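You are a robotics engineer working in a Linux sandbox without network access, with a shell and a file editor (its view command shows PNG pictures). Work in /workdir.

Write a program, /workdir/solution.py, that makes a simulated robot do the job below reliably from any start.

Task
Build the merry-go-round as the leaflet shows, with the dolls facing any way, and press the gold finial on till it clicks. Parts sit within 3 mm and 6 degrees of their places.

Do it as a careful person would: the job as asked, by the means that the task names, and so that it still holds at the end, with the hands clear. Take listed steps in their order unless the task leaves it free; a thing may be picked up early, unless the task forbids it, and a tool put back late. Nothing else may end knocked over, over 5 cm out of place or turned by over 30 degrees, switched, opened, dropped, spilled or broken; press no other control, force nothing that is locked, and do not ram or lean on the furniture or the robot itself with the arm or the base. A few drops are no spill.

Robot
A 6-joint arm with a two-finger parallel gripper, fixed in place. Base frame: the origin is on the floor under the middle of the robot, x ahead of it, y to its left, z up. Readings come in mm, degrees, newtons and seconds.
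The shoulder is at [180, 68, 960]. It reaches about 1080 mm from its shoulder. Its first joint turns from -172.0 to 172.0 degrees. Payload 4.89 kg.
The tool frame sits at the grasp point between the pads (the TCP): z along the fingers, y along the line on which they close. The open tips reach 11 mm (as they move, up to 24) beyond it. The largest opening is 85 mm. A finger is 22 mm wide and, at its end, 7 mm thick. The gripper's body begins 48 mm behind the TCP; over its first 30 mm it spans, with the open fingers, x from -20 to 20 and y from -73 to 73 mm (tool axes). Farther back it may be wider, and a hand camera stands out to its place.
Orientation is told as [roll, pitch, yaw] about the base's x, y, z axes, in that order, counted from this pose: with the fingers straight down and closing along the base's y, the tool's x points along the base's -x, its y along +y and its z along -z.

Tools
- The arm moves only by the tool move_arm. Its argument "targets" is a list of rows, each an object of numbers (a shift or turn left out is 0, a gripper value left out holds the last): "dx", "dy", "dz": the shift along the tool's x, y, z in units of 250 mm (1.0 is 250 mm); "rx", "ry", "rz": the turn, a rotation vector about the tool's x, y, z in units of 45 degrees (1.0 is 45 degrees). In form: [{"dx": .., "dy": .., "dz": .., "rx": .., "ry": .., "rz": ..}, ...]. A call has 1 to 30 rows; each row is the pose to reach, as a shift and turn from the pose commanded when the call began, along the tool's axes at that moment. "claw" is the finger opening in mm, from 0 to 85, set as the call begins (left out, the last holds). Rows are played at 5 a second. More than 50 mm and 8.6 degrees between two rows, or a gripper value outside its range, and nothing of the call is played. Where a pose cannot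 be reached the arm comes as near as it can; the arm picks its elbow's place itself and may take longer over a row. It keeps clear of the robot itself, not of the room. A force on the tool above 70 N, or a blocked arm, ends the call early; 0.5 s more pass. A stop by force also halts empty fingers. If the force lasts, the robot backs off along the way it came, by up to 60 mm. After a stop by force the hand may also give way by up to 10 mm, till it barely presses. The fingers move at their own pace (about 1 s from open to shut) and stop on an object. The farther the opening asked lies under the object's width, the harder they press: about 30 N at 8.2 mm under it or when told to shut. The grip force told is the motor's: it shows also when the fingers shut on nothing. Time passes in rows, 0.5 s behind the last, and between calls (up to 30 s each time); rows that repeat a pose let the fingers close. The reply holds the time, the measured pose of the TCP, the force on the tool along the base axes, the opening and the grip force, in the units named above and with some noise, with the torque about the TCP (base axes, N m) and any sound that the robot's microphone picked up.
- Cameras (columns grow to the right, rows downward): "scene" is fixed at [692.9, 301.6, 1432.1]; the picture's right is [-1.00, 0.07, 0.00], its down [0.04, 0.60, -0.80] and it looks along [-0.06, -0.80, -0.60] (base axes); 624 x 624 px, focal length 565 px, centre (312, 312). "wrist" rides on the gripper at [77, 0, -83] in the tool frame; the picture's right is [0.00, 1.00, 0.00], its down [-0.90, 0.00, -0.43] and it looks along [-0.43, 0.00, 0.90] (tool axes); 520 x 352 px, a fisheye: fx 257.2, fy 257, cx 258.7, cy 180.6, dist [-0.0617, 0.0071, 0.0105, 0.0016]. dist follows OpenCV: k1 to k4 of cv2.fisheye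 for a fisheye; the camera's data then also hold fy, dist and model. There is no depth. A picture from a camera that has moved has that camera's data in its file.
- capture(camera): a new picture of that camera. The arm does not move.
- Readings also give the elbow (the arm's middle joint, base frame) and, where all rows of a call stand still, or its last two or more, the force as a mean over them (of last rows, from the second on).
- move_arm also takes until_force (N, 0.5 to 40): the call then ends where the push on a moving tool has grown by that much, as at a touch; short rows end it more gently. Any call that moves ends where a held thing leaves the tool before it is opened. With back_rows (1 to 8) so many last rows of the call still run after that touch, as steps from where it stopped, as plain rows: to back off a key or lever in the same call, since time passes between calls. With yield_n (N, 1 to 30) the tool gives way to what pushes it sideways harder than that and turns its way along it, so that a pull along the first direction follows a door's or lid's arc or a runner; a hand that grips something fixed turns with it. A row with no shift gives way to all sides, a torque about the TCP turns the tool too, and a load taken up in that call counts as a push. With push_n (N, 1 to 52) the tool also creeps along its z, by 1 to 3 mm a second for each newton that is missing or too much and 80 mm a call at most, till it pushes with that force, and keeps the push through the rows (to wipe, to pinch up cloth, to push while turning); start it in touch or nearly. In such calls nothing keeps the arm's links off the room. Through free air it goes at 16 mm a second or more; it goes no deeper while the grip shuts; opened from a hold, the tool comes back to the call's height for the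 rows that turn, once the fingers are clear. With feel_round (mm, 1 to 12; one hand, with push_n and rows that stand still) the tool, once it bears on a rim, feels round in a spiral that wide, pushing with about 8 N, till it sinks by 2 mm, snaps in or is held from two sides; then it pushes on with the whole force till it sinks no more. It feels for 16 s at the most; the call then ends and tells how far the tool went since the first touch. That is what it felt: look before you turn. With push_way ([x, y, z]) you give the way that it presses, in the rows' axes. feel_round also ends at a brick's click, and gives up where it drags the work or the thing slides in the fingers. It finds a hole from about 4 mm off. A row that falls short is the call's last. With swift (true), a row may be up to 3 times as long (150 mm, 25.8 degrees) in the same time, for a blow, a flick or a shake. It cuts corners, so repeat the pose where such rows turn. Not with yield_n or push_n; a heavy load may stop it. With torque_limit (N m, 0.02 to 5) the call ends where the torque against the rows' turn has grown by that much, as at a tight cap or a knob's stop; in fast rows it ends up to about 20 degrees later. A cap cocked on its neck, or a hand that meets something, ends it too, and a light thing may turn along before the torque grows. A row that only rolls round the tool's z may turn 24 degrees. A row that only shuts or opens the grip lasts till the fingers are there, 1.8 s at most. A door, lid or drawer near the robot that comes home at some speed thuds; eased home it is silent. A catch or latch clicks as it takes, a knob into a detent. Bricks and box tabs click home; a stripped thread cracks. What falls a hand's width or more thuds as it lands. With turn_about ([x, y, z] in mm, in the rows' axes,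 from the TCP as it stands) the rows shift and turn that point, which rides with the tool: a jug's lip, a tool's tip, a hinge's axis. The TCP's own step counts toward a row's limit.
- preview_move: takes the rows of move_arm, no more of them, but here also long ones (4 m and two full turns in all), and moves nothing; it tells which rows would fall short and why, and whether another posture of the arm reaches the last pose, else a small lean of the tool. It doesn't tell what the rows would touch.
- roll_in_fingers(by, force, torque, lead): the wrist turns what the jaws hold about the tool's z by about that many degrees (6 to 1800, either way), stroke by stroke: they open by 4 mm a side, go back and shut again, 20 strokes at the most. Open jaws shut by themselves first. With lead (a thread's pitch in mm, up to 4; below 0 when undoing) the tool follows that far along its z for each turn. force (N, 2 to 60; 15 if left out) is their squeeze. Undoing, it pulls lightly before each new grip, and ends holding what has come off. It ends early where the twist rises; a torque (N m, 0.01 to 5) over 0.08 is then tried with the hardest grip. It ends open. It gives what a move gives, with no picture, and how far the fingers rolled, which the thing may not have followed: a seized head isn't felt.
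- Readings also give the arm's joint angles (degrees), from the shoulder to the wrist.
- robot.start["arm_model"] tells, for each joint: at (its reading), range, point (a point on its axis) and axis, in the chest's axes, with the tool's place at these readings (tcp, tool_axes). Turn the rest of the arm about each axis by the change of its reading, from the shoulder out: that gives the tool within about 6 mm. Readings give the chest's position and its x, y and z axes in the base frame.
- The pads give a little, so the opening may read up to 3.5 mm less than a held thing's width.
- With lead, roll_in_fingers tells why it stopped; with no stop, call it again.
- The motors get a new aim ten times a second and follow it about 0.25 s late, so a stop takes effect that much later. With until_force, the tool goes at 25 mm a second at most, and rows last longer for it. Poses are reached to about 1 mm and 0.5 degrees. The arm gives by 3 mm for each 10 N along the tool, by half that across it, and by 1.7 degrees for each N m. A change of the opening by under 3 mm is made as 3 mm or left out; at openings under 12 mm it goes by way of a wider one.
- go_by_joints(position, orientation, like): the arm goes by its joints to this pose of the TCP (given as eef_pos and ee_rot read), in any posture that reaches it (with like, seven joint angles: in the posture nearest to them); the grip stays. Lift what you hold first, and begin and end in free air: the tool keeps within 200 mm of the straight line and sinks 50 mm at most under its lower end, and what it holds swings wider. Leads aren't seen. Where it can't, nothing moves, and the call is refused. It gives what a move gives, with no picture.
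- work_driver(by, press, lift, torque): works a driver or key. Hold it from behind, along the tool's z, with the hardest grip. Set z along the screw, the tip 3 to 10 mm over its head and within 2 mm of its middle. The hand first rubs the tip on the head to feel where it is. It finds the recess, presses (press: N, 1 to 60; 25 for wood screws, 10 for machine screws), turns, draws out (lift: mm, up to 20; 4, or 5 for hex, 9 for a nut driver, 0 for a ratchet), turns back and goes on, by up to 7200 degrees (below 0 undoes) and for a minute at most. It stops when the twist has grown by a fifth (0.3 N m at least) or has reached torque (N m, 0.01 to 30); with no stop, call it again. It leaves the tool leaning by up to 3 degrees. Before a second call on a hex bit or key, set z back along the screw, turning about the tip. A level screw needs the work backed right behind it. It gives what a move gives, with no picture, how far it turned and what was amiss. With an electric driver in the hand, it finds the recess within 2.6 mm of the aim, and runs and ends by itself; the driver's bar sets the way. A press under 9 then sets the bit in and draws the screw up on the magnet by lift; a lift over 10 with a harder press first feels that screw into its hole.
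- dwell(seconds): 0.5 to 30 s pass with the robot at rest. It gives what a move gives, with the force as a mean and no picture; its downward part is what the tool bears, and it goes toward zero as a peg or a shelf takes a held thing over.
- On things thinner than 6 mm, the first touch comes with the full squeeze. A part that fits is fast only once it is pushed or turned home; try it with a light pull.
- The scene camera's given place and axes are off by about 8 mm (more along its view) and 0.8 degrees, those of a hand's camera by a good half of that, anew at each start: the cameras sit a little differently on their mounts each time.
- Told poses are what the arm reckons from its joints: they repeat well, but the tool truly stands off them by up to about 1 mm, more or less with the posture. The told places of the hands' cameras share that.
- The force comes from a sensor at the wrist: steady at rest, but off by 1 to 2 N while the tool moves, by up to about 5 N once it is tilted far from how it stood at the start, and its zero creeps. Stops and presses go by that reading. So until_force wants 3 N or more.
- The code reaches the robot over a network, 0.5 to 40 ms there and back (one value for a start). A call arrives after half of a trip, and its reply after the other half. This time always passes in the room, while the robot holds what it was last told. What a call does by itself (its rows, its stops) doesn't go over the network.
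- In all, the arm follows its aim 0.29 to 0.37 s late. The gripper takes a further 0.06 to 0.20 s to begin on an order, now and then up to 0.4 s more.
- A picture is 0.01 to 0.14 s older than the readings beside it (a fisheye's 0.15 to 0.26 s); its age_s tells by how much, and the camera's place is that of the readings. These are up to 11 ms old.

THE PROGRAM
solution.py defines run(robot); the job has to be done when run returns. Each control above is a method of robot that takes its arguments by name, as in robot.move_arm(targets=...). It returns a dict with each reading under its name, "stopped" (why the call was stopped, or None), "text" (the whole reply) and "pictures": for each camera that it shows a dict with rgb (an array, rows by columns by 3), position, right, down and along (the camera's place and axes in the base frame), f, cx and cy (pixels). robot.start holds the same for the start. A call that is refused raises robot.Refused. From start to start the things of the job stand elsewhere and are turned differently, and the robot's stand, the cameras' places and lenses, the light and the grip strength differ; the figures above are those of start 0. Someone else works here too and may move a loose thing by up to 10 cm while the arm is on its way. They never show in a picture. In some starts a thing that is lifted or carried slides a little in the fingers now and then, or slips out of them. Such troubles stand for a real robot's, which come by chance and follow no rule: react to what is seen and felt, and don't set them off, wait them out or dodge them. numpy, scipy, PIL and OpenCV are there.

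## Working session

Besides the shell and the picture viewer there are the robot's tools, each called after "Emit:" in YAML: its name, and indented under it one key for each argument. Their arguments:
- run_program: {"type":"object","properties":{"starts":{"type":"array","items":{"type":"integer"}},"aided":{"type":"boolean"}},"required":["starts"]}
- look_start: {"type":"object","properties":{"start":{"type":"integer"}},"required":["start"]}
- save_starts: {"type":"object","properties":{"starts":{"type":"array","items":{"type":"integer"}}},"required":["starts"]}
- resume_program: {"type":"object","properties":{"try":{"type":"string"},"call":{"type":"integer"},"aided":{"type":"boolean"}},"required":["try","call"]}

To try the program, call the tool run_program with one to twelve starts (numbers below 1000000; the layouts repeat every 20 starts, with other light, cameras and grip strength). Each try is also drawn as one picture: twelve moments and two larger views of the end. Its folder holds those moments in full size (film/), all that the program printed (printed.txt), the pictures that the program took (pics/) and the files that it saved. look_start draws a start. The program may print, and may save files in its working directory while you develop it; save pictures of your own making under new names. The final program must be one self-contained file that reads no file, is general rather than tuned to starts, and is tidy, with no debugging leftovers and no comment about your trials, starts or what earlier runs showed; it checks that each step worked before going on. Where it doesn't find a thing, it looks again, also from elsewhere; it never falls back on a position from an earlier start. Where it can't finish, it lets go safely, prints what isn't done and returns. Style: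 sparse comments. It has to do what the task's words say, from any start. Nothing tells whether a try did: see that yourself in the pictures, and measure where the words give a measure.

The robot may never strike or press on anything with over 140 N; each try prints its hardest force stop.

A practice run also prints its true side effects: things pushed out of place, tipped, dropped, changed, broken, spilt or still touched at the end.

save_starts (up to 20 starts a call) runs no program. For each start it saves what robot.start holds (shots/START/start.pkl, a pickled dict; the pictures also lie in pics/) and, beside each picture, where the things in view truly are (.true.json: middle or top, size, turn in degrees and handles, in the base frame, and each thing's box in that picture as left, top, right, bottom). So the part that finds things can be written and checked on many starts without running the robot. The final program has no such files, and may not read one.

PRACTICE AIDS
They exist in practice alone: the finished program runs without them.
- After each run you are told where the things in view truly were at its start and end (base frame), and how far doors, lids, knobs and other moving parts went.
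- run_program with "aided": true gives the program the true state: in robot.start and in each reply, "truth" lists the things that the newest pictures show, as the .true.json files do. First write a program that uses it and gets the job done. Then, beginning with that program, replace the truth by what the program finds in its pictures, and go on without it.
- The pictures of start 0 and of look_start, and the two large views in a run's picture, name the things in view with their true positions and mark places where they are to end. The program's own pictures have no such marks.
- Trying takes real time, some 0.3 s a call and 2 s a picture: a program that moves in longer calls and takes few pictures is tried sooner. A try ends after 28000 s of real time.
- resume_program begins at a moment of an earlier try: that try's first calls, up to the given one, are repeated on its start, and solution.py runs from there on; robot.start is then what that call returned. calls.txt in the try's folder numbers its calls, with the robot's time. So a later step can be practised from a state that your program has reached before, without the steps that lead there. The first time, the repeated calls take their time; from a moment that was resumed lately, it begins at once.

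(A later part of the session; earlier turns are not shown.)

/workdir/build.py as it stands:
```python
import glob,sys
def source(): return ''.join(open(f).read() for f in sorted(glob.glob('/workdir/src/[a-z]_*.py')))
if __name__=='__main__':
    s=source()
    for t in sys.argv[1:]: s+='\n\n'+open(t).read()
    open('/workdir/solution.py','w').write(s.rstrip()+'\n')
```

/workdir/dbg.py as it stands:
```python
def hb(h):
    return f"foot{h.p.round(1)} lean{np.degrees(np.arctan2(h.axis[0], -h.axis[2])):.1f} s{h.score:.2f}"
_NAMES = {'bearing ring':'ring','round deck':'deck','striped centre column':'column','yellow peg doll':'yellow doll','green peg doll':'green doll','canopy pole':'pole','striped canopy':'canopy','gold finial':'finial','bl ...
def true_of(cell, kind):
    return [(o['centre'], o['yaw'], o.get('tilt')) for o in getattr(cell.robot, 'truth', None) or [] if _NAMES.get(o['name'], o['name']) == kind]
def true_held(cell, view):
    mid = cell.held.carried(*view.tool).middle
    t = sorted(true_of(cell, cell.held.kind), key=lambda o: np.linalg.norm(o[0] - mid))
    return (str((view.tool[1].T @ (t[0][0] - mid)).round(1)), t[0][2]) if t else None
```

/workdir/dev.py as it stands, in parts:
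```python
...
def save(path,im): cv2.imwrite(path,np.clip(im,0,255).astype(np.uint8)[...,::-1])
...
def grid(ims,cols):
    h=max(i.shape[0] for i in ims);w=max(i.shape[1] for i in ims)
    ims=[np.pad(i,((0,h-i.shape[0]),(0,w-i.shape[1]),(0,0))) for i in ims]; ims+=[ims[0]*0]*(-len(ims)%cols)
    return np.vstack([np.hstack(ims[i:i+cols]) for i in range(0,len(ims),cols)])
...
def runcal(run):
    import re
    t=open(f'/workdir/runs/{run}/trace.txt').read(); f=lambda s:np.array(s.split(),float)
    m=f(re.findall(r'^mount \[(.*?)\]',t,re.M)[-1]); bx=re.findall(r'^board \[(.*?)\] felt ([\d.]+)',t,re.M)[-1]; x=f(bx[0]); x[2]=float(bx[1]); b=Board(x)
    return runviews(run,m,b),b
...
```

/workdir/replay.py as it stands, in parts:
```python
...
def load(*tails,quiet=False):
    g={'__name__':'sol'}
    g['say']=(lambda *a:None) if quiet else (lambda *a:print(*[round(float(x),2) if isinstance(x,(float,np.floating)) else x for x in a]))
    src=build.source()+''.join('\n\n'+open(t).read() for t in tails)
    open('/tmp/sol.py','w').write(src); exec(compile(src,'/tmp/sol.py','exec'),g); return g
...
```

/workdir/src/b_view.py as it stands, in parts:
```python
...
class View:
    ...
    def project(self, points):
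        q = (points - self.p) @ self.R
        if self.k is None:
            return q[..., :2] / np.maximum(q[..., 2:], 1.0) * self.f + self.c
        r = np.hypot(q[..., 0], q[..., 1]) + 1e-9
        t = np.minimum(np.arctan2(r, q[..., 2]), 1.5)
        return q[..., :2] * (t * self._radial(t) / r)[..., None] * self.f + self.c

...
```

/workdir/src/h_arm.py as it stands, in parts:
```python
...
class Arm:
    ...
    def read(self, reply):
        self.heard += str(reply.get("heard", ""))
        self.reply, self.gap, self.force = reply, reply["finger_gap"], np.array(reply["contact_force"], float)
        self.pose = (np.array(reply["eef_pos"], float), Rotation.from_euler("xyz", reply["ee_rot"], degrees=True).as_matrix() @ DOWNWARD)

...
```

Emit:
run_program:
  starts: [45,49,50,60,63,78]
  aided: true

```text
start 45: the program ran to its end; ended at 1283 s after 706 calls; force stops 0; side effects: none; picture: runs/019_start45/film.png
truly, at the start (base frame, mm): bearing ring middle [378.0, -902.0, 752.0], turned -135.0 degrees; round deck middle [771.0, -424.0, 764.0], turned -135.0 degrees; striped centre column middle [208.0, -684.0, 776.0], turned 54.0 degrees; red tub middle [615.0, -263.0, 759.0], turned -101.0 degrees; yellow peg doll middle [634.0, -687.0, 776.0], turned -1.0 degrees; canopy pole middle [831.0, -265.0, 790.0], turned -135.0 degrees; blue tub middle [720.0, -239.0, 759.0], turned 125.0 degrees; green peg doll middle [535.0, -687.0, 776.0], turned 6.0 degrees; canopy pole middle [863.0, -297.0, 790.0], turned -135.0 degrees; red tub middle [662.0, -335.0, 759.0], turned 106.0 degrees; yellow peg doll middle [361.0, -669.0, 776.0], turned -81.0 degrees; canopy pole middle [894.0, -329.0, 790.0], turned -135.0 degrees; blue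 tub middle [549.0, -415.0, 759.0], turned 28.0 degrees; green peg doll middle [282.0, -712.0, 776.0], turned -11.0 degrees; canopy pole middle [926.0, -361.0, 790.0], turned -135.0 degrees; striped canopy middle [440.0, -772.0, 773.0], turned 133.0 degrees
truly, at the end (base frame, mm): round deck middle [601.0, -579.0, 790.0], turned -135.0 degrees; red tub middle [561.0, -619.0, 795.0], turned -119.0 degrees; green peg doll middle [561.0, -540.0, 817.0], turned -51.0 degrees; canopy pole middle [524.0, -579.0, 820.0], turned 61.0 degrees; yellow peg doll middle [561.0, -619.0, 817.0], turned -92.0 degrees; canopy pole middle [600.0, -655.0, 820.0], turned -158.0 degrees; blue tub middle [561.0, -540.0, 795.0], turned 9.0 degrees; canopy pole middle [601.0, -503.0, 820.0], turned -160.0 degrees; striped canopy middle [601.0, -579.0, 880.0], turned 165.0 degrees; blue collar middle [601.0, -580.0, 910.0], turned -132.0 degrees; gold finial middle [601.0, -580.0, 933.0], turned -121.0 degrees; grey project board middle [569.0, -548.0, 752.0], turned -135.0 degrees; merry-go-round plinth middle [601.0, -580.0, 837.0], turned -135.0 degrees
blue tub: TEST flipped
pole: TEST drop
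The merry-go-round is built.

start 49: the program ran to its end; ended at 1189 s after 685 calls; force stops 0; side effects: none; picture: runs/019_start49/film.png
truly, at the start (base frame, mm): bearing ring middle [172.0, -773.0, 749.0], turned 51.0 degrees; round deck middle [710.0, -366.0, 764.0], turned -42.0 degrees; striped centre column middle [218.0, -675.0, 776.0], turned -147.0 degrees; red tub middle [726.0, -135.0, 759.0], turned -72.0 degrees; yellow peg doll middle [327.0, -559.0, 776.0], turned -133.0 degrees; canopy pole middle [760.0, -195.0, 790.0], turned -135.0 degrees; blue tub middle [665.0, -210.0, 759.0], turned -141.0 degrees; green peg doll middle [281.0, -576.0, 776.0], turned 55.0 degrees; canopy pole middle [792.0, -226.0, 790.0], turned -135.0 degrees; red tub middle [580.0, -241.0, 759.0], turned -135.0 degrees; yellow peg doll middle [443.0, -420.0, 776.0], turned -146.0 degrees; canopy pole middle [824.0, -258.0, 790.0], turned -135.0 degrees; blue tub middle [508.0, -347.0, 759.0], turned 178.0 degrees; green peg doll middle [266.0, -742.0, 776.0], turned 171.0 degrees; canopy pole middle [856.0, -290.0, 790.0], turned -135.0 degrees; striped canopy middle [401.0, -663.0, 773.0], turned 140.0 degrees
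truly, at the end (base frame, mm): round deck middle [531.0, -510.0, 790.0], turned -45.0 degrees; blue tub middle [570.0, -550.0, 795.0], turned -57.0 degrees; canopy pole middle [454.0, -510.0, 820.0], turned 72.0 degrees; red tub middle [491.0, -550.0, 795.0], turned -160.0 degrees; yellow peg doll middle [491.0, -551.0, 817.0], turned 156.0 degrees; canopy pole middle [531.0, -586.0, 820.0], turned 10.0 degrees; blue tub middle [491.0, -471.0, 795.0], turned -106.0 degrees; green peg doll middle [491.0, -471.0, 817.0], turned -165.0 degrees; canopy pole middle [531.0, -434.0, 820.0], turned 60.0 degrees; striped canopy middle [530.0, -510.0, 880.0], turned 105.0 degrees; blue collar middle [531.0, -510.0, 910.0], turned 160.0 degrees; gold finial middle [530.0, -510.0, 933.0], turned 169.0 degrees; grey project board middle [498.0, -477.0, 752.0], turned -135.0 degrees; merry-go-round plinth middle [530.0, -510.0, 837.0], turned -135.0 degrees
ring: it has slid in the fingers
blue tub: TEST flipped
pole: TEST drop
The merry-go-round is built.

start 50: the program ran to its end; ended at 974 s after 598 calls; force stops 0; side effects: none; picture: runs/019_start50/film.png
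truly, at the start (base frame, mm): bearing ring middle [487.0, -851.0, 752.0], turned 108.0 degrees; round deck middle [841.0, -354.0, 764.0], turned -135.0 degrees; striped centre column middle [309.0, -687.0, 776.0], turned -46.0 degrees; red tub middle [653.0, -205.0, 756.0], turned 173.0 degrees; yellow peg doll middle [547.0, -429.0, 776.0], turned -63.0 degrees; canopy pole middle [902.0, -194.0, 790.0], turned -135.0 degrees; blue tub middle [803.0, -209.0, 759.0], turned -63.0 degrees; green peg doll middle [499.0, -513.0, 776.0], turned -129.0 degrees; canopy pole middle [933.0, -226.0, 790.0], turned -135.0 degrees; red tub middle [721.0, -240.0, 759.0], turned -135.0 degrees; yellow peg doll middle [365.0, -590.0, 776.0], turned -135.0 degrees; canopy pole middle [965.0, -258.0, 790.0], turned -135.0 degrees; blue tub middle [614.0, -385.0, 759.0], turned 25.0 degrees; green peg doll middle [360.0, -655.0, 776.0], turned 15.0 degrees; canopy pole middle [997.0, -290.0, 790.0], turned -135.0 degrees; striped canopy middle [513.0, -682.0, 773.0], turned -135.0 degrees
truly, at the end (base frame, mm): round deck middle [673.0, -509.0, 790.0], turned -134.0 degrees; blue tub middle [632.0, -470.0, 795.0], turned -78.0 degrees; canopy pole middle [749.0, -508.0, 820.0], turned 90.0 degrees; red tub middle [712.0, -469.0, 795.0], turned -119.0 degrees; yellow peg doll middle [711.0, -469.0, 817.0], turned -125.0 degrees; green peg doll middle [632.0, -470.0, 817.0], turned 4.0 degrees; canopy pole middle [671.0, -433.0, 820.0], turned -167.0 degrees; striped canopy middle [673.0, -510.0, 880.0], turned -134.0 degrees; blue collar middle [672.0, -509.0, 910.0], turned -104.0 degrees; gold finial middle [672.0, -509.0, 933.0], turned 121.0 degrees; grey project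 board middle [640.0, -477.0, 752.0], turned -135.0 degrees; merry-go-round plinth middle [672.0, -509.0, 837.0], turned -135.0 degrees
pole: TEST drop
pole: it has slid in the fingers
pole: TEST drop
pole: it has slid in the fingers
The merry-go-round is built.

start 60: the program ran to its end; ended at 1002 s after 530 calls; force stops 0; side effects: none; picture: runs/019_start60/film.png
truly, at the start (base frame, mm): bearing ring middle [490.0, -858.0, 752.0], turned 162.0 degrees; round deck middle [841.0, -354.0, 764.0], turned -135.0 degrees; striped centre column middle [274.0, -746.0, 768.0], turned -176.0 degrees; red tub middle [691.0, -210.0, 759.0], turned 145.0 degrees; yellow peg doll middle [389.0, -621.0, 776.0], turned -158.0 degrees; canopy pole middle [902.0, -194.0, 790.0], turned -135.0 degrees; blue tub middle [774.0, -187.0, 759.0], turned -135.0 degrees; green peg doll middle [471.0, -495.0, 776.0], turned -152.0 degrees; canopy pole middle [933.0, -226.0, 790.0], turned -135.0 degrees; red tub middle [742.0, -267.0, 759.0], turned 126.0 degrees; yellow peg doll middle [458.0, -567.0, 776.0], turned -150.0 degrees; canopy pole middle [965.0, -258.0, 790.0], turned -135.0 degrees; blue tub middle [528.0, -433.0, 759.0], turned -92.0 degrees; green peg doll middle [417.0, -771.0, 776.0], turned -27.0 degrees; canopy pole middle [997.0, -290.0, 790.0], turned -135.0 degrees; striped canopy middle [513.0, -682.0, 773.0], turned -135.0 degrees
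truly, at the end (base frame, mm): round deck middle [671.0, -510.0, 790.0], turned -136.0 degrees; striped centre column middle [671.0, -510.0, 834.0], turned -136.0 degrees; red tub middle [630.0, -548.0, 795.0], turned 118.0 degrees; yellow peg doll middle [711.0, -472.0, 817.0], turned -139.0 degrees; canopy pole middle [747.0, -512.0, 820.0], turned -161.0 degrees; blue tub middle [632.0, -470.0, 795.0], turned -131.0 degrees; green peg doll middle [709.0, -550.0, 817.0], turned -147.0 degrees; canopy pole middle [669.0, -586.0, 820.0], turned -21.0 degrees; red tub middle [711.0, -472.0, 795.0], turned 112.0 degrees; yellow peg doll middle [630.0, -548.0, 817.0], turned -167.0 degrees; canopy pole middle [673.0, -434.0, 820.0], turned 121.0 degrees; blue tub middle [709.0, -550.0, 795.0], turned -27.0 degrees; green peg doll middle [632.0, -469.0, 817.0], turned -7.0 degrees; canopy pole middle [997.0, -290.0, 790.0], turned -135.0 degrees; striped canopy middle [513.0, -682.0, 773.0], turned -135.0 degrees; blue collar middle [380.0, -742.0, 753.0], turned 113.0 degrees
pole: it has slid in the fingers
pole: it has slid in the fingers
pole: TEST drop
pole: the hand cannot get at it
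pole: the hand cannot get at it
pole: the hand cannot get at it
pole: the hand cannot get at it
pole: the hand cannot get at it
pole: the hand cannot get at it
pole: the hand cannot get at it
pole: the hand cannot get at it
Stopped: the pole could not be fitted.
Not done: pole, canopy, collar, finial.

start 63: the program ran to its end; ended at 1183 s after 695 calls; force stops 0; side effects: none; picture: runs/019_start63/film.png
truly, at the start (base frame, mm): bearing ring middle [55.0, -573.0, 752.0], turned -74.0 degrees; round deck middle [647.0, -255.0, 764.0], turned -157.0 degrees; striped centre column middle [100.0, -641.0, 768.0], turned -39.0 degrees; red tub middle [631.0, -14.0, 759.0], turned -121.0 degrees; yellow peg doll middle [226.0, -469.0, 776.0], turned -34.0 degrees; canopy pole middle [725.0, -88.0, 790.0], turned -135.0 degrees; blue tub middle [598.0, -81.0, 759.0], turned -135.0 degrees; green peg doll middle [202.0, -529.0, 776.0], turned 69.0 degrees; canopy pole middle [757.0, -120.0, 790.0], turned -135.0 degrees; red tub middle [544.0, -134.0, 759.0], turned -135.0 degrees; yellow peg doll middle [450.0, -512.0, 776.0], turned -165.0 degrees; canopy pole middle [788.0, -152.0, 790.0], turned -135.0 degrees; blue tub middle [399.0, -304.0, 759.0], turned -80.0 degrees; green peg doll middle [134.0, -669.0, 768.0], turned -129.0 degrees; canopy pole middle [820.0, -184.0, 790.0], turned -135.0 degrees; striped canopy middle [336.0, -576.0, 773.0], turned -135.0 degrees
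truly, at the end (base frame, mm): round deck middle [495.0, -403.0, 790.0], turned 45.0 degrees; red tub middle [456.0, -443.0, 795.0], turned -166.0 degrees; yellow peg doll middle [456.0, -443.0, 817.0], turned -50.0 degrees; canopy pole middle [495.0, -479.0, 820.0], turned -177.0 degrees; blue tub middle [455.0, -364.0, 795.0], turned -130.0 degrees; canopy pole middle [419.0, -403.0, 820.0], turned 1.0 degrees; green peg doll middle [454.0, -363.0, 817.0], turned -105.0 degrees; canopy pole middle [494.0, -327.0, 820.0], turned 49.0 degrees; striped canopy middle [495.0, -404.0, 880.0], turned -135.0 degrees; blue collar middle [495.0, -404.0, 910.0], turned -117.0 degrees; gold finial middle [495.0, -403.0, 933.0], turned -89.0 degrees; grey project board middle [463.0, -371.0, 752.0], turned -135.0 degrees; merry-go-round plinth middle [495.0, -403.0, 837.0], turned -135.0 degrees
ring: it has slid in the fingers
red tub: the fingers did not close on it
pole: TEST drop
The merry-go-round is built.

start 78: the program ran to its end; ended at 1129 s after 680 calls; force stops 0; side effects: none; picture: runs/019_start78/film.png
truly, at the start (base frame, mm): bearing ring middle [272.0, -866.0, 752.0], turned -135.0 degrees; round deck middle [665.0, -389.0, 764.0], turned -135.0 degrees; striped centre column middle [117.0, -634.0, 776.0], turned -74.0 degrees; red tub middle [828.0, -262.0, 758.0], turned 91.0 degrees; yellow peg doll middle [315.0, -547.0, 776.0], turned -100.0 degrees; canopy pole middle [725.0, -230.0, 790.0], turned -135.0 degrees; blue tub middle [620.0, -216.0, 759.0], turned 54.0 degrees; green peg doll middle [428.0, -418.0, 776.0], turned -95.0 degrees; canopy pole middle [757.0, -262.0, 790.0], turned -135.0 degrees; red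 tub middle [573.0, -287.0, 759.0], turned -163.0 degrees; yellow peg doll middle [337.0, -504.0, 776.0], turned -152.0 degrees; canopy pole middle [788.0, -293.0, 790.0], turned -135.0 degrees; blue tub middle [470.0, -352.0, 759.0], turned 30.0 degrees; green peg doll middle [208.0, -840.0, 776.0], turned 141.0 degrees; canopy pole middle [820.0, -325.0, 790.0], turned -135.0 degrees; striped canopy middle [336.0, -718.0, 773.0], turned -135.0 degrees
truly, at the end (base frame, mm): round deck middle [496.0, -544.0, 790.0], turned -135.0 degrees; red tub middle [535.0, -504.0, 795.0], turned 44.0 degrees; yellow peg doll middle [535.0, -504.0, 817.0], turned -115.0 degrees; canopy pole middle [419.0, -545.0, 820.0], turned 43.0 degrees; blue tub middle [456.0, -505.0, 795.0], turned 49.0 degrees; canopy pole middle [572.0, -544.0, 820.0], turned 119.0 degrees; green peg doll middle [456.0, -505.0, 817.0], turned 5.0 degrees; canopy pole middle [495.0, -468.0, 820.0], turned 59.0 degrees; striped canopy middle [495.0, -545.0, 880.0], turned -135.0 degrees; blue collar middle [495.0, -544.0, 910.0], turned -120.0 degrees; gold finial middle [495.0, -544.0, 933.0], turned -141.0 degrees; grey project board middle [463.0, -513.0, 752.0], turned -135.0 degrees; merry-go-round plinth middle [495.0, -544.0, 837.0], turned -135.0 degrees
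pole: TEST drop
pole: it has slid in the fingers
pole: it has slid in the fingers
pole: TEST drop
pole: it met nothing where its seat should be
The merry-go-round is built.
```

```bash
cd /workdir; n=$(grep -n "TEST drop" runs/019_start60/trace.txt | head -1 | cut -d: -f1); sed -n "$((n-6)),\$p" runs/019_start60/trace.txt | grep -v "capture" | cut -c1-170 | head -70; for s in 45 49; do grep -n -E "TEST|found|^pick (blue)" runs/019_start$s/trace.txt | cut -c1-150; done
```

```text
held foot[15.9  0.  59.6] lean-15.1 s1.00 | firm foot[14.8 -0.5 59.8] lean-14.9 s0.77 0.72 | best foot[14.8 -0.5 59.8] lean-14.9 s0.77 0.72 | true ('[ 1.2  0.7 -0.1]', 18
  #392 t697.3 n3  [777.0, -334.1, 868.4] [17.8, -25.5, -26.4] F [-0.7, 0.5, 0.6] g 9.9 43.9    
  #393 t698.8 n4  [777.5, -334.4, 814.1] [17.8, -25.6, -26.4] F [-0.4, 0.2, 0.7] g 9.9 44.2  MF[-0.17, 0.18, 0.87]  
  #394 t700.5 n1 {'claw': 60.0} [777.5, -334.4, 814.1] [17.8, -25.6, -26.4] F [-0.3, 0.2, 1.1] g 60.1 0.0  MF[-0.44, 0.37, 0.94]  
  #395 t701.5 n1  [777.5, -334.4, 814.1] [17.8, -25.6, -26.4] F [-0.7, 0.6, 0.7] g 60.1 0.0  MF[-0.44, 0.38, 0.95]  
TROUBLE pole TEST drop
  #396 t702.7 n2  [777.2, -334.2, 849.8] [17.8, -25.6, -26.4] F [-1.6, 0.3, 0.1] g 60.1 0.0    
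  #397 t704.6 n6 {'claw': 85} [715.6, -297.4, 897.5] [-0.1, -12.2, -30.0] F [0.8, -0.4, -1.4] g 84.8 0.0  MF[-0.12, -0.42, -1.19]  
   found pole lying [ 711.13 -357.7   753.69] 0.85
===== Seat(kind='pole', foot=30, entry=42, drop=0, radius=76.0, angle=225, push=4.0) 398
  #399 t708.3 n10 {'claw': 85} [737.2, -346.5, 846.8] [-0.1, -14.2, 23.2] F [-0.1, 0.1, 0.9] g 84.8 0.1  MF[0.38, -0.1, 0.98]  
   stock pole [ 711.13 -357.7   753.69] -> [ 711.68 -357.24  757.16] 0.86
pick pole lying [ 711.68 -357.24  757.16] s 0.86 cost 17.6 foot[-42.9  -0.   50.2] lean58.0 s0.86
  #401 t710.3 n4 {'claw': np.int64(28)} [732.6, -348.9, 848.2] [0.1, -28.4, 23.1] F [-0.2, 0.1, 0.6] g 27.6 0.1  MF[-0.09, 0.59, 1.05]  
  #402 t714.2 n16 {'until_force': 8} [731.3, -348.1, 774.9] [0.1, -28.4, 23.1] F [0.2, 0.6, 1.6] g 27.6 0.1    
  #403 t715.7 n1 {'claw': 1.0} [731.3, -348.1, 775.0] [0.1, -28.4, 23.1] F [-0.4, 0.4, 2.2] g 9.6 43.9  MF[-0.34, 0.23, 2.0]  
  #404 t716.6 n1  [731.3, -348.1, 775.0] [0.1, -28.4, 23.1] F [-0.3, 0.1, 2.0] g 9.6 43.8  MF[-0.33, 0.28, 2.08]  
  #405 t719.2 n9  [731.6, -348.0, 847.4] [0.1, -28.4, 23.1] F [-1.0, 0.5, 1.2] g 9.6 43.4    
held foot[-44.   -0.   49.7] lean58.1 s0.86 | firm foot[-44.1  -0.3  48.6] lean60.9 s0.62 0.46 | best foot[-44.1  -0.3  48.6] lean60.9 s0.62 0.46 | true ('[0.7 0.8 0.6]',
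  #407 t720.8 n2  [731.5, -347.9, 883.0] [0.1, -28.4, 23.1] F [-0.3, 0.2, 1.1] g 9.6 43.4    
  #408 t724.9 n17  [666.6, -414.4, 883.5] [-0.3, 61.1, 103.6] F [1.1, 0.7, -5.8] g 9.6 43.7    
  #409 t726.2 n3  [666.6, -413.8, 867.0] [-0.3, 61.1, 103.6] F [1.4, 0.4, -5.7] g 9.6 44.0  MF[1.41, 0.34, -5.51]  
held foot[-44.   -0.   49.7] lean58.1 s0.86 | firm foot[-43.9  -0.3  48.7] lean60.9 s0.67 0.49 | best foot[-43.9  -0.3  48.7] lean60.9 s0.67 0.49 | true ('[ 0.1 -0.7  0.2
toy deck [ 670.39 -509.94  773.46] turn -136.17 s 0.91 moved 0.98 | true [([671.0, -509.0, 790.0], -136.0, 0)]
  #411 t728.2 n3  [667.5, -413.1, 860.5] [-0.3, 61.1, 103.6] F [0.9, 0.5, -5.2] g 9.6 43.5    
  #412 t729.3 n2  [667.5, -413.0, 858.4] [-0.7, 60.6, 103.3] F [1.4, 0.7, -5.4] g 9.6 43.8    
  #413 t730.4 n2  [667.0, -413.1, 857.7] [-0.7, 60.6, 103.3] F [1.8, 0.9, -5.7] g 9.6 43.9    
  #414 t731.5 n2  [667.0, -412.8, 856.7] [-0.3, 61.1, 103.6] F [1.4, 0.9, -5.2] g 9.6 43.6    
  #415 t732.7 n2  [666.8, -412.7, 854.8] [-0.3, 61.1, 103.6] F [1.6, 1.5, -5.2] g 9.6 43.9    
  lined [-0.5  -0.1  44.67] [ 0.25 -0.06  0.  ]
  #416 t736.5 n16 {'until_force': 4.0} [667.0, -413.1, 838.8] [-0.4, 61.4, 103.4] F [0.5, 0.5, -4.6] g 9.6 43.4 stopped in row 16: TOUCH   
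  sunk [-0.21 -0.81 28.79] misses 0
  #417 t738.1 n1 {'claw': 17.0} [666.9, -413.2, 839.0] [-0.8, 61.0, 103.1] F [0.9, 0.6, -5.5] g 17.7 0.2  MF[0.83, 0.33, -5.28]  
  #418 t739.0 n1  [666.9, -413.1, 839.0] [-0.8, 61.0, 103.1] F [0.8, 0.6, -5.4] g 17.7 0.1  MF[0.84, 0.55, -5.59]  
  #419 t742.1 n12  [667.2, -414.4, 1006.9] [-0.8, 61.0, 103.1] F [1.5, 0.7, -6.1] g 17.7 0.0    
  #420 t744.0 n1 {'claw': 85.0} [667.3, -414.4, 1007.0] [-0.8, 61.0, 103.1] F [1.0, 0.8, -6.3] g 85.3 0.1  MF[1.24, 0.74, -6.12]  
  #421 t744.9 n1  [667.3, -414.4, 1007.0] [-0.8, 61.0, 103.1] F [1.1, 0.9, -5.7] g 85.3 0.0  MF[1.26, 0.81, -6.1]  
toy deck [ 670.28 -510.79  774.02] turn -136.41 s 0.91 moved 0.86 | true [([671.0, -510.0, 790.0], -136.0, 0)]
sits pole 225 s 0.55 off [ 0.66 -0.25 -0.13] tilt 0.47 turn 
===== Seat(kind='pole', foot=30, entry=42, drop=0, radius=76.0, angle=315, push=4.0) 422
  #423 t752.5 n30 {'claw': 85} [659.2, -639.8, 942.1] [43.8, 4.8, -112.7] F [-0.1, 0.3, -0.7] g 85.3 0.1    
  #424 t755.0 n9 {'claw': 85} [656.8, -707.1, 922.9] [-1.0, 49.9, 179.2] F [-1.1, 1.1, 0.2] g 85.3 0.0    
  #425 t756.7 n5  [656.8, -705.9, 851.3] [-0.9, 49.9, 179.3] F [-1.0, 0.5, 0.0] g 85.3 0.1  MF[-1.07, 0.37, -0.1]  
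  #427 t760.9 n16 {'claw': 85} [743.1, -651.4, 870.4] [0.1, -11.7, -89.8] F [0.6, -0.1, -0.7] g 85.3 0.1  MF[0.16, -0.27, -0.86]  
  #429 t763.2 n7 {'claw': 85} [716.1, -658.4, 870.2] [0.2, -11.2, -59.9] F [1.1, -0.1, -1.0] g 85.3 0.0  MF[1.4, -0.29, -0.97]  
   stock pole [ 709.11 -732.17  747.32] -> [ 709.34 -731.45  746.69] 0.57
TROUBLE pole the hand cannot get at it
  #431 t767.7 n2  [716.3, -658.7, 924.2] [0.2, -11.4, -60.0] F [0.5, -0.4, -1.1] g 85.3 0.0    
  #432 t770.0 n8 {'claw': 85} [629.5, -437.7, 962.9] [0.2, -11.4, -59.9] F [0.5, -1.0, -1.0] g 85.3 0.0  MF[0.31, -0.27, -0.8]  
  #434 t773.8 n15 {'claw': 85} [597.4, -552.9, 961.9] [0.5, -12.2, 29.8] F [0.0, 0.9, 0.9] g 85.3 0.0  MF[0.07, 0.38, 0.64]  
  #436 t780.8 n30 {'claw': 85} [701.2, -538.2, 974.9] [-1.4, 0.9, 171.7] F [0.9, -0.6, 0.2] g 85.3 0.0    
  #437 t782.5 n5 {'claw': 85} [711.8, -537.0, 975.8] [-0.7, -0.3, 150.0] F [0.3, -0.2, 0.4] g 85.3 0.0  MF[0.52, -0.22, 0.24]  
toy deck [ 670.83 -510.99  773.26] turn -136.32 s 0.92 moved 0.59 | true [([671.0, -510.0, 790.0], -136.0, 0)]
sits deck 0.0 s 0.92 off [ 0.02  0.01 -0.94] tilt 0.07 turn -43.0
sits column 0.0 s 0.78 off [-0.01  0.12  0.06] tilt 0.25 turn 0.5
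sits red tub 0 s 0.51 off [-0.53  1.01 -0.29] tilt 0.97 turn 
sits red tub 180 s 0.55 off [-0.14 -0.23 -0.38] tilt 0.02 turn 
sits blue tub 90 s 0.75 off [ 0.11  0.29 -0.57] tilt 0.11 turn 
sits blue tub 270 s 0.72 off [-0.26 -0.25 -0.8 ] tilt 0.11 turn 
sits yellow doll 0 s 0.69 off [-0.43  0.84 -0.19] tilt 0.24 turn 
sits yellow doll 180 s 0.71 off [-0.46 -0.05 -0.34] tilt 0.22 turn 
sits green doll 90 s 0.75 off [-0.57  0.02 -0.25] tilt 0.16 turn 
sits green doll 270 s 0.75 off [-0.3   0.32 -0.61] tilt 0.17 turn 
sits pole 135 s 0.75 off [ 0.14 -0.32 -0.48] tilt 0.08 turn 
sits pole 45 s 0.71 off [-0.36  0.05 -0.35] tilt 0.19 turn 
sits pole 225 s 0.84 off [ 0.22  0.23 -0.32] tilt 0.11 turn 
   stock pole [ 709.34 -731.45  746.69] -> [ 709.78 -731.67  746.21] 0.56
===== Seat(kind='pole', foot=30, entry=42, drop=0, radius=76.0, angle=315, push=4.0) 438
  #439 t787.5 n10 {'claw': 85} [656.6, -705.7, 850.1] [-0.9, 50.1, 179.3] F [-0.5, 0.9, 0.1] g 85.3 0.1  MF[-0.32, 0.58, 0.71]  
  #441 t791.6 n16 {'claw': 85} [744.0, -650.7, 869.8] [0.0, -11.5, -90.0] F [0.9, 0.0, -0.8] g 85.3 0.0  MF[0.4, -0.17, -0.46]  
1:TEST 1
77:   found deck upright [ 768.62 -425.31  746.8 ] 0.5
242:pick blue tub upright [ 547.84 -415.05  747.1 ] s 0.84 cost 8.02 foot[-2.   0.  31.3] lean-0.0 s0.84
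258:TEST flip 0 True
262:pick blue tub upright [ 517.09 -442.75  747.11] s 1.0 cost 5.78 foot[-17.5  -0.   28.7] lean45.0 s1.00
277:TEST flip 1 False
278:TROUBLE blue tub TEST flipped
299:pick blue tub upright [ 718.22 -239.68  747.17] s 0.84 cost 8.31 foot[-2.   0.  31.3] lean0.0 s0.84
334:pick blue tub lying [ 528.7  -444.36  767.14] s 1.0 cost 18.71 foot[13.8 -0.  31.2] lean-30.0 s1.00
594:TROUBLE pole TEST drop
599:   found pole lying [ 944.38 -365.28  752.53] 0.48
637:   found pole lying [ 798.34 -436.5   752.32] 0.84
792:TEST spin -20 None
898:   found pole upright [ 674.38 -540.07  789.14] 0.4
904:   found pole upright [ 590.55 -652.19  789.44] 0.54
1:TEST 1
251:pick blue tub upright [ 506.61 -346.39  748.13] s 0.81 cost 8.09 foot[-2.   0.  31.3] lean0.0 s0.81
265:TEST flip 0 True
270:pick blue tub upright [ 482.92 -350.59  748.11] s 1.0 cost 8.21 foot[-17.5  -0.   28.7] lean45.0 s1.00
286:TEST flip 1 False
287:TROUBLE blue tub TEST flipped
307:pick blue tub upright [ 664.41 -210.92  748.12] s 0.86 cost 8.79 foot[-2.  -0.  31.3] lean-0.0 s0.86
343:pick blue tub lying [ 484.07 -360.01  767.98] s 1.0 cost 19.97 foot[13.8 -0.  31.2] lean-30.0 s1.00
574:TROUBLE pole TEST drop
605:   found pole lying [ 401.61 -802.5   747.95] 0.41
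624:   found pole lying [ 913.3  -583.53  745.39] 0.45
633:   found pole lying [ 702.77 -358.1   753.19] 0.54
737:TEST spin -20 None
```

View /workdir/runs/019_start60/film.png

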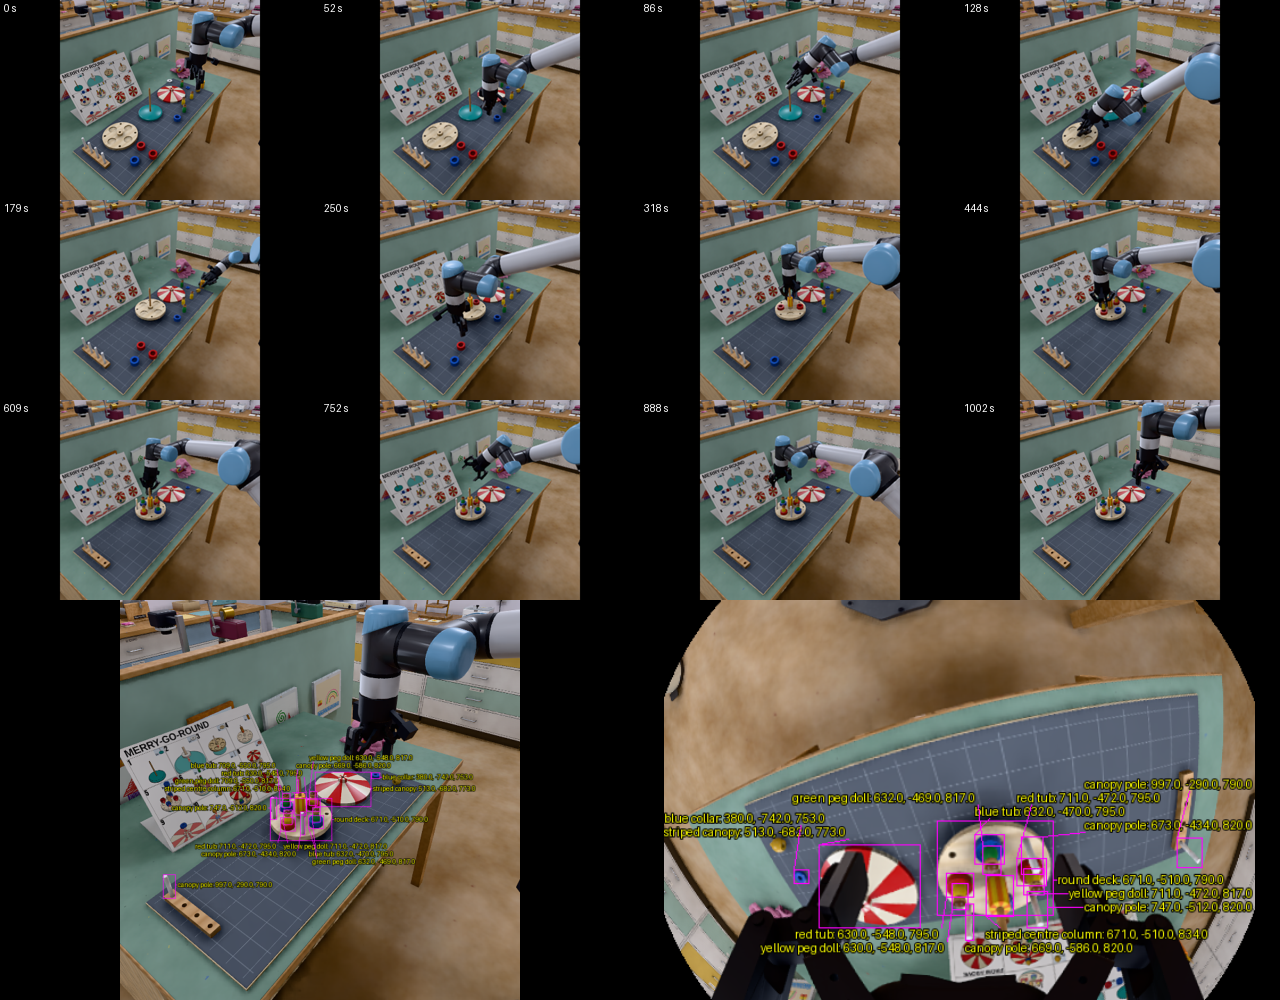

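```bash
cd /workdir; grep -n -E "plinth \[|(stock|found|pick) pole|TROUBLE" runs/019_start60/trace.txt | cut -c1-150 | head -40; cat st.py dev.py | head -120
```

```text
23:plinth [ 671.87 -510.31  748.14] missing {}
42:toy plinth [ 672.35 -510.4   748.12] turn -0.0 s 0.83 moved 0.49 | true [([841.0, -354.0, 764.0], -135.0, 0)]
75:toy plinth [ 671.95 -510.19  748.  ] turn -0.0 s 0.83 moved 0.46 | true [([841.0, -354.0, 764.0], -135.0, 0)]
81:   stock pole [ 933.18 -227.6   747.79] -> [ 934.43 -227.4   748.17] 0.55
82:   stock pole [ 998.3  -291.01  747.68] -> [1054.53 -280.09  740.11] 0.54
83:   found pole upright [1008.03 -290.14  748.05] 0.47
122:   found pole upright [ 417.5  -714.21  748.19] 0.41
235:   found pole lying [ 709.11 -732.17  747.32] 0.56
447:   stock pole [ 965.15 -259.38  747.96] -> [ 965.04 -259.32  748.15] 0.73
448:   stock pole [ 901.75 -195.45  747.52] -> [ 901.59 -195.49  748.13] 0.8
449:   stock pole [ 934.43 -227.4   748.17] -> [ 934.02 -227.92  748.12] 0.77
450:pick pole upright [ 901.59 -195.49  748.13] s 0.82 cost 14.24 foot[14.9 -0.  59.5] lean-15.0 s0.82
482:   stock pole [ 965.04 -259.32  748.15] -> [ 964.54 -259.23  748.15] 0.74
483:   stock pole [ 934.02 -227.92  748.12] -> [ 932.81 -227.33  748.13] 0.73
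484:pick pole upright [ 932.81 -227.33  748.13] s 0.82 cost 13.95 foot[14.9 -0.  59.5] lean-15.0 s0.82
517:   stock pole [ 964.54 -259.23  748.15] -> [ 965.03 -258.87  748.16] 0.82
518:pick pole upright [ 965.03 -258.87  748.16] s 0.83 cost 6.74 foot[27.   0.  55.5] lean-30.0 s0.83
527:TROUBLE pole it has slid in the fingers
539:   stock pole [ 723.65 -280.44  748.15] -> [ 725.13 -280.07  759.01] 0.84
542:   stock pole [ 725.13 -280.07  759.01] -> [ 724.23 -280.24  757.95] 0.85
543:pick pole lying [ 724.23 -280.24  757.95] s 0.85 cost 16.44 foot[-45.9  -0.   51.2] lean58.0 s0.85
552:TROUBLE pole it has slid in the fingers
564:   stock pole [ 682.34 -322.29  748.15] -> [ 683.93 -322.74  748.07] 0.82
565:pick pole upright [ 683.93 -322.74  748.07] s 1.0 cost 5.56 foot[14.9  0.  59.5] lean-15.0 s1.00
577:TROUBLE pole TEST drop
581:   found pole lying [ 711.13 -357.7   753.69] 0.85
585:   stock pole [ 711.13 -357.7   753.69] -> [ 711.68 -357.24  757.16] 0.86
586:pick pole lying [ 711.68 -357.24  757.16] s 0.86 cost 17.6 foot[-42.9  -0.   50.2] lean58.0 s0.86
625:   stock pole [ 709.11 -732.17  747.32] -> [ 709.34 -731.45  746.69] 0.57
626:TROUBLE pole the hand cannot get at it
649:   stock pole [ 709.34 -731.45  746.69] -> [ 709.78 -731.67  746.21] 0.56
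657:   stock pole [ 709.78 -731.67  746.21] -> [ 709.52 -731.18  746.9 ] 0.59
658:TROUBLE pole the hand cannot get at it
681:   stock pole [ 709.52 -731.18  746.9 ] -> [ 710.   -730.67  747.13] 0.56
689:   stock pole [ 710.   -730.67  747.13] -> [ 709.58 -731.66  745.95] 0.59
690:TROUBLE pole the hand cannot get at it
713:   stock pole [ 709.58 -731.66  745.95] -> [ 709.65 -731.76  746.72] 0.57
721:   stock pole [ 709.65 -731.76  746.72] -> [ 709.12 -731.15  746.89] 0.56
722:TROUBLE pole the hand cannot get at it
745:   stock pole [ 709.12 -731.15  746.89] -> [ 709.69 -731.61  746.65] 0.56
"""st.py RUN N SNAP: replays with a source snapshot up to call N and pickles the job's state (plain data)"""
import sys,pickle,replay,numpy as np
run,n=sys.argv[1],int(sys.argv[2])
src=open(f'runs/{run}/solution.py').read().split('import pickle as _pickle')[0]
g={'__name__':'sol','say':lambda *a:None}; exec(compile(src,'/tmp/sol_st.py','exec'),g)
r=replay.Replay(run,n,False)
try: g['run'](r)
except replay.End as e: fr=replay.frames(e)
j=fr['run']['job']; P=lambda p:p and (p.kind,p.p,p.R,p.score,p.stance,p.sunk)
pickle.dump(dict(start=r.start,board=j.board.x,mount=j.mount,loose=[P(p) for p in j.loose],held=P(j.held),done=[g['SEATS'].index(s) for s in j.done],centre=j.centre,turn=j.turn,fixtures=j.fixtures,rack=j.rack,aim=j.arm.aim,pose=j.arm.pose,gap=j.arm.gap,grey=j.grey,truth=r.truth),open(f'runs/{run}/state{n}.pkl','wb'))
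import build,pickle,json,glob,time
exec(compile(build.source(),'main','exec'))
np.set_printoptions(precision=2,suppress=True,linewidth=200)
STARTS=(0,1,3,4,8,11,12,14,16,18)
def truth(s): return json.load(open(f'shots/{s%20}/pics/000_scene.true.json'))['things']
def true_board(s):
    p=[o for o in truth(s) if o['name']=='canopy pole'][0]['centre']; return Board([p[0]-262,p[1]-283.3,748,-135])
def tool_of(r): return np.array(r['eef_pos'],float),Rotation.from_euler('xyz',r['ee_rot'],degrees=True).as_matrix()@DOWNWARD
def save(path,im): cv2.imwrite(path,np.clip(im,0,255).astype(np.uint8)[...,::-1])
_L={}
def log(s):
    if s not in _L: _L[s]=pickle.load(open(f'runs/005_start{s}/log.pkl','rb'))
    return _L[s]
def grid(ims,cols):
    h=max(i.shape[0] for i in ims);w=max(i.shape[1] for i in ims)
    ims=[np.pad(i,((0,h-i.shape[0]),(0,w-i.shape[1]),(0,0))) for i in ims]; ims+=[ims[0]*0]*(-len(ims)%cols)
    return np.vstack([np.hstack(ims[i:i+cols]) for i in range(0,len(ims),cols)])
def views_of(s,n=None,mount=np.zeros(6)): return [View(l['pic'],mount,tool_of(l['r']),l['r']['finger_gap']) for l in log(s)[:n]]
def scene_of(s): return View(pickle.load(open(f'shots/{s}/start.pkl','rb'))['pictures']['scene'])
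CAL=pickle.load(open('cal.pkl','rb'))
def calviews(s):
    m,x=CAL[s]; b=Board(x); vs=views_of(s,None,m); g=np.full(3,110.)
    for v in vs: v.balance(b,g); g=v.grey
    return vs,b
NAMES={'bearing ring':'ring','round deck':'deck','striped centre column':'column','yellow peg doll':'yellow doll','green peg doll':'green doll','canopy pole':'pole','striped canopy':'canopy','gold finial':'finial','blue collar':'collar'}
def true_parts(s):
    out=[]
    for o in truth(s):
        k=NAMES.get(o['name'],o['name']); R=rot(UP*o['yaw'])
        out.append((Part(k,np.array(o['centre'])-UP*SHAPES[k].height/2,R),o['tilt']))
    return out
def draw(v,parts,scale=4,box=None,size=None):
    if box is None:
        uv=v.project(np.vstack([p.world(np.vstack(p.shape.skins)) for p in parts])); box=np.r_[uv.min(0)-8,uv.max(0)+8]
    x0,y0,x1,y1=np.clip(np.round(box),0,[v.rgb.shape[1],v.rgb.shape[0]]*2).astype(int)
    if size: scale=size/max(x1-x0,y1-y0)
    im=cv2.resize(v.rgb[y0:y1,x0:x1],None,fx=scale,fy=scale,interpolation=cv2.INTER_CUBIC).clip(0,255).astype(np.uint8)
    for p in parts:
        for c,pts,uv,n in contour_points(v,p,3):
            for a in (uv-[x0,y0]+.5)*scale-.5: cv2.circle(im,tuple(np.round(a*16).astype(int).clip(-30000,30000).tolist()),20,(255,0,255) if c else (0,255,255),-1,cv2.LINE_AA,4)
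    return im
def sees(v,p,maxd=330):
    uv=v.project(p.middle[None]); return v.shows(uv)[0] and np.linalg.norm(p.middle-v.p)<maxd
import replay as _rp
def runviews(run,mount,board):
    """{call number: View} of a recorded try"""
    L=pickle.load(open(f'/workdir/runs/{run}/replies.pkl','rb')); st=_rp.unpack(L[0][2]); w=View(st['pictures']['wrist']); p,R=tool_of(st)
    cam=(R.T@(w.told_p-p),R.T@w.told_R); out={}; gap=85; g=np.full(3,110.)
    for n,(nm,k,r) in enumerate(L):
        if isinstance(r,str) or n==0: continue
        if nm!='capture': gap=r['finger_gap']; continue
        pic=_rp.unpack(r)['pictures'].get('wrist')
        if pic is None: continue
        t=View(pic); R=t.told_R@cam[1].T; v=View(pic,np.array(mount),(t.told_p-R@cam[0],R),gap); v.balance(board,g); g=v.grey; v.truth=r.get('truth'); out[n]=v
    return out
def runcal(run):
    import re
    t=open(f'/workdir/runs/{run}/trace.txt').read(); f=lambda s:np.array(s.split(),float)
    m=f(re.findall(r'^mount \[(.*?)\]',t,re.M)[-1]); bx=re.findall(r'^board \[(.*?)\] felt ([\d.]+)',t,re.M)[-1]; x=f(bx[0]); x[2]=float(bx[1]); b=Board(x)
    return runviews(run,m,b),b
def heldset(runs):
    out=[]
    for run in runs:
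        for d in pickle.load(open(f'runs/{run}/held.pkl','rb')):
            pic=dict(d['pic'],rgb=cv2.imdecode(d['pic']['rgb'],1)); v=View(pic,d['mount'],d['tool'],d['gap']); v.grey=d['grey']
            d['view']=v; d['held']=Part(d['kind'],d['p'],d['R']); out.append(d)
    return out
def say(*a): print(*[round(float(x),2) if isinstance(x,(float,np.floating)) else x for x in a])
exec(open('/workdir/dbg.py').read())
def jobat(run,n):
    S=pickle.load(open(f'/workdir/runs/{run}/state{n}.pkl','rb'))
    class R: start=S['start']; truth=S['truth']; n=0
    j=Job(R); j.board=Board(S['board']); j.mount=S['mount']; j.loose=[Part(*p) for p in S['loose']]; j.held=S['held'] and Part(*S['held']); j.done=[SEATS[i] for i in S['done']]
    j.centre,j.turn,j.fixtures,j.rack,j.grey=S['centre'],S['turn'],S['fixtures'],S['rack'],S['grey']; j.arm.aim,j.arm.pose,j.arm.gap=S['aim'],S['pose'],S['gap']; j.rebuild(); return j
```

```bash
cd /workdir; cat > /tmp/c3.py <<'E'
import pickle,glob,re,numpy as np,collections
exec(open('dbg.py').read())
H={'pole':84}
rows=[]
for run in sorted(glob.glob('runs/01[5679]_start*')):
    L=pickle.load(open(run+'/replies.pkl','rb')); n=0
    t=open(run+'/trace.txt').read()
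    b=np.array(re.findall(r'^board \[(.*?)\] felt',t,re.M)[-1].split(),float); a=np.radians(b[3]); A=np.array([[np.cos(a),np.sin(a)],[-np.sin(a),np.cos(a)]])
    seen=collections.defaultdict(list)
    for l in t.split('\n'):
        m=re.match(r'  #(\d+)',l)
        if m:
            n=int(m.group(1))
        m=re.match(r'   found (.*) (upright|lying|leaning) \[(.*)\] ([\d.]+)',l)
        if m:
            kind,st,p,s=m.group(1),m.group(2),np.array(m.group(3).split(),float),float(m.group(4))
            ts=[np.array(o['centre']) for k in range(max(n-6,0),min(n+6,len(L))) if not isinstance(L[k][2],str) for o in (L[k][2].get('truth') or []) if _NAMES.get(o['name'],o['name'])==kind]
            d=min([np.linalg.norm((c-p)[:2]) for c in ts]+[999])
            rows.append((run[5:],n,kind,st,(A@(p[:2]-b[:2])).round(),round(p[2]-b[2]),s,round(d)))
ph=[r for r in rows if r[7]>(48 if r[3]=='lying' else 10)]
print(len(rows),len(ph)); print(collections.Counter((r[2],r[3]) for r in ph))
for r in ph:
    if r[6]>0.5: print(r)
print('real',sorted(r[6] for r in rows if r not in ph) if 0 else np.percentile([r[6] for r in rows if r[7]<=(48 if r[3]=='lying' else 10)],[5,25,50,75]))
E
./py /tmp/c3.py; cat > /tmp/v1.py <<'E'
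from dev import *
V,b=runcal('019_start60')
import re
t=open('runs/019_start60/trace.txt').read().split('\n')
def callat(i): return [int(m.group(1)) for l in t[:i] for m in [re.match(r'  #(\d+) capture',l)] if m][-1]
ims=[]
for i,p in((82,[1030,-285,770]),(235,[709,-732,747]),(625,[709,-732,747])):
    v=V[callat(i)]; uv=v.project(np.array([p],float))[0]; x,y=np.clip(uv,[70,70],[450,282]).astype(int)
    im=cv2.resize(v.rgb[y-70:y+70,x-70:x+70],None,fx=3,fy=3,interpolation=cv2.INTER_CUBIC).clip(0,255).astype(np.uint8); cv2.circle(im,tuple(((uv-[x-70,y-70])*3).astype(int).tolist()),4,(255,0,255),1); ims.append(im)
save('v/ph.png',grid(ims,3))
E
./py /tmp/v1.py
```

```text
110 49
Counter({('finial', 'lying'): 15, ('pole', 'upright'): 9, ('finial', 'upright'): 8, ('pole', 'lying'): 6, ('red tub', 'lying'): 4, ('green doll', 'upright'): 3, ('collar', 'upright'): 2, ('pole', 'leaning'): 1, ('yellow doll', 'upright'): 1})
('015_start27', 22, 'finial', 'lying', array([ 390., -120.]), 14, 0.53, 999)
('015_start39', 460, 'finial', 'lying', array([481.,  34.]), 6, 0.65, 999)
('017_start45', 643, 'pole', 'upright', array([-72., -90.]), 0, 0.62, 40)
('017_start45', 643, 'pole', 'upright', array([-41., -10.]), 42, 0.59, 15)
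('017_start45', 649, 'pole', 'upright', array([102., 122.]), 0, 0.67, 53)
('017_start45', 999, 'finial', 'lying', array([ 420., -110.]), 12, 0.57, 999)
('017_start50', 463, 'collar', 'upright', array([ 523., -154.]), -8, 0.66, 999)
('017_start71', 489, 'collar', 'upright', array([288., -53.]), 0, 0.71, 999)
('017_start76', 1098, 'green doll', 'upright', array([ 30., 130.]), 0, 0.51, 36)
('017_start76', 1168, 'green doll', 'upright', array([ 36., 164.]), 0, 0.51, 70)
('019_start50', 253, 'pole', 'lying', array([247., 232.]), -2, 0.54, 642)
('019_start60', 160, 'pole', 'lying', array([131., 228.]), -1, 0.56, 528)
('019_start63', 303, 'pole', 'lying', array([331., 169.]), -5, 0.54, 718)
('019_start63', 331, 'pole', 'upright', array([-394.,   -3.]), 0, 0.51, 15)
real [0.44 0.5  0.55 0.8 ]
```

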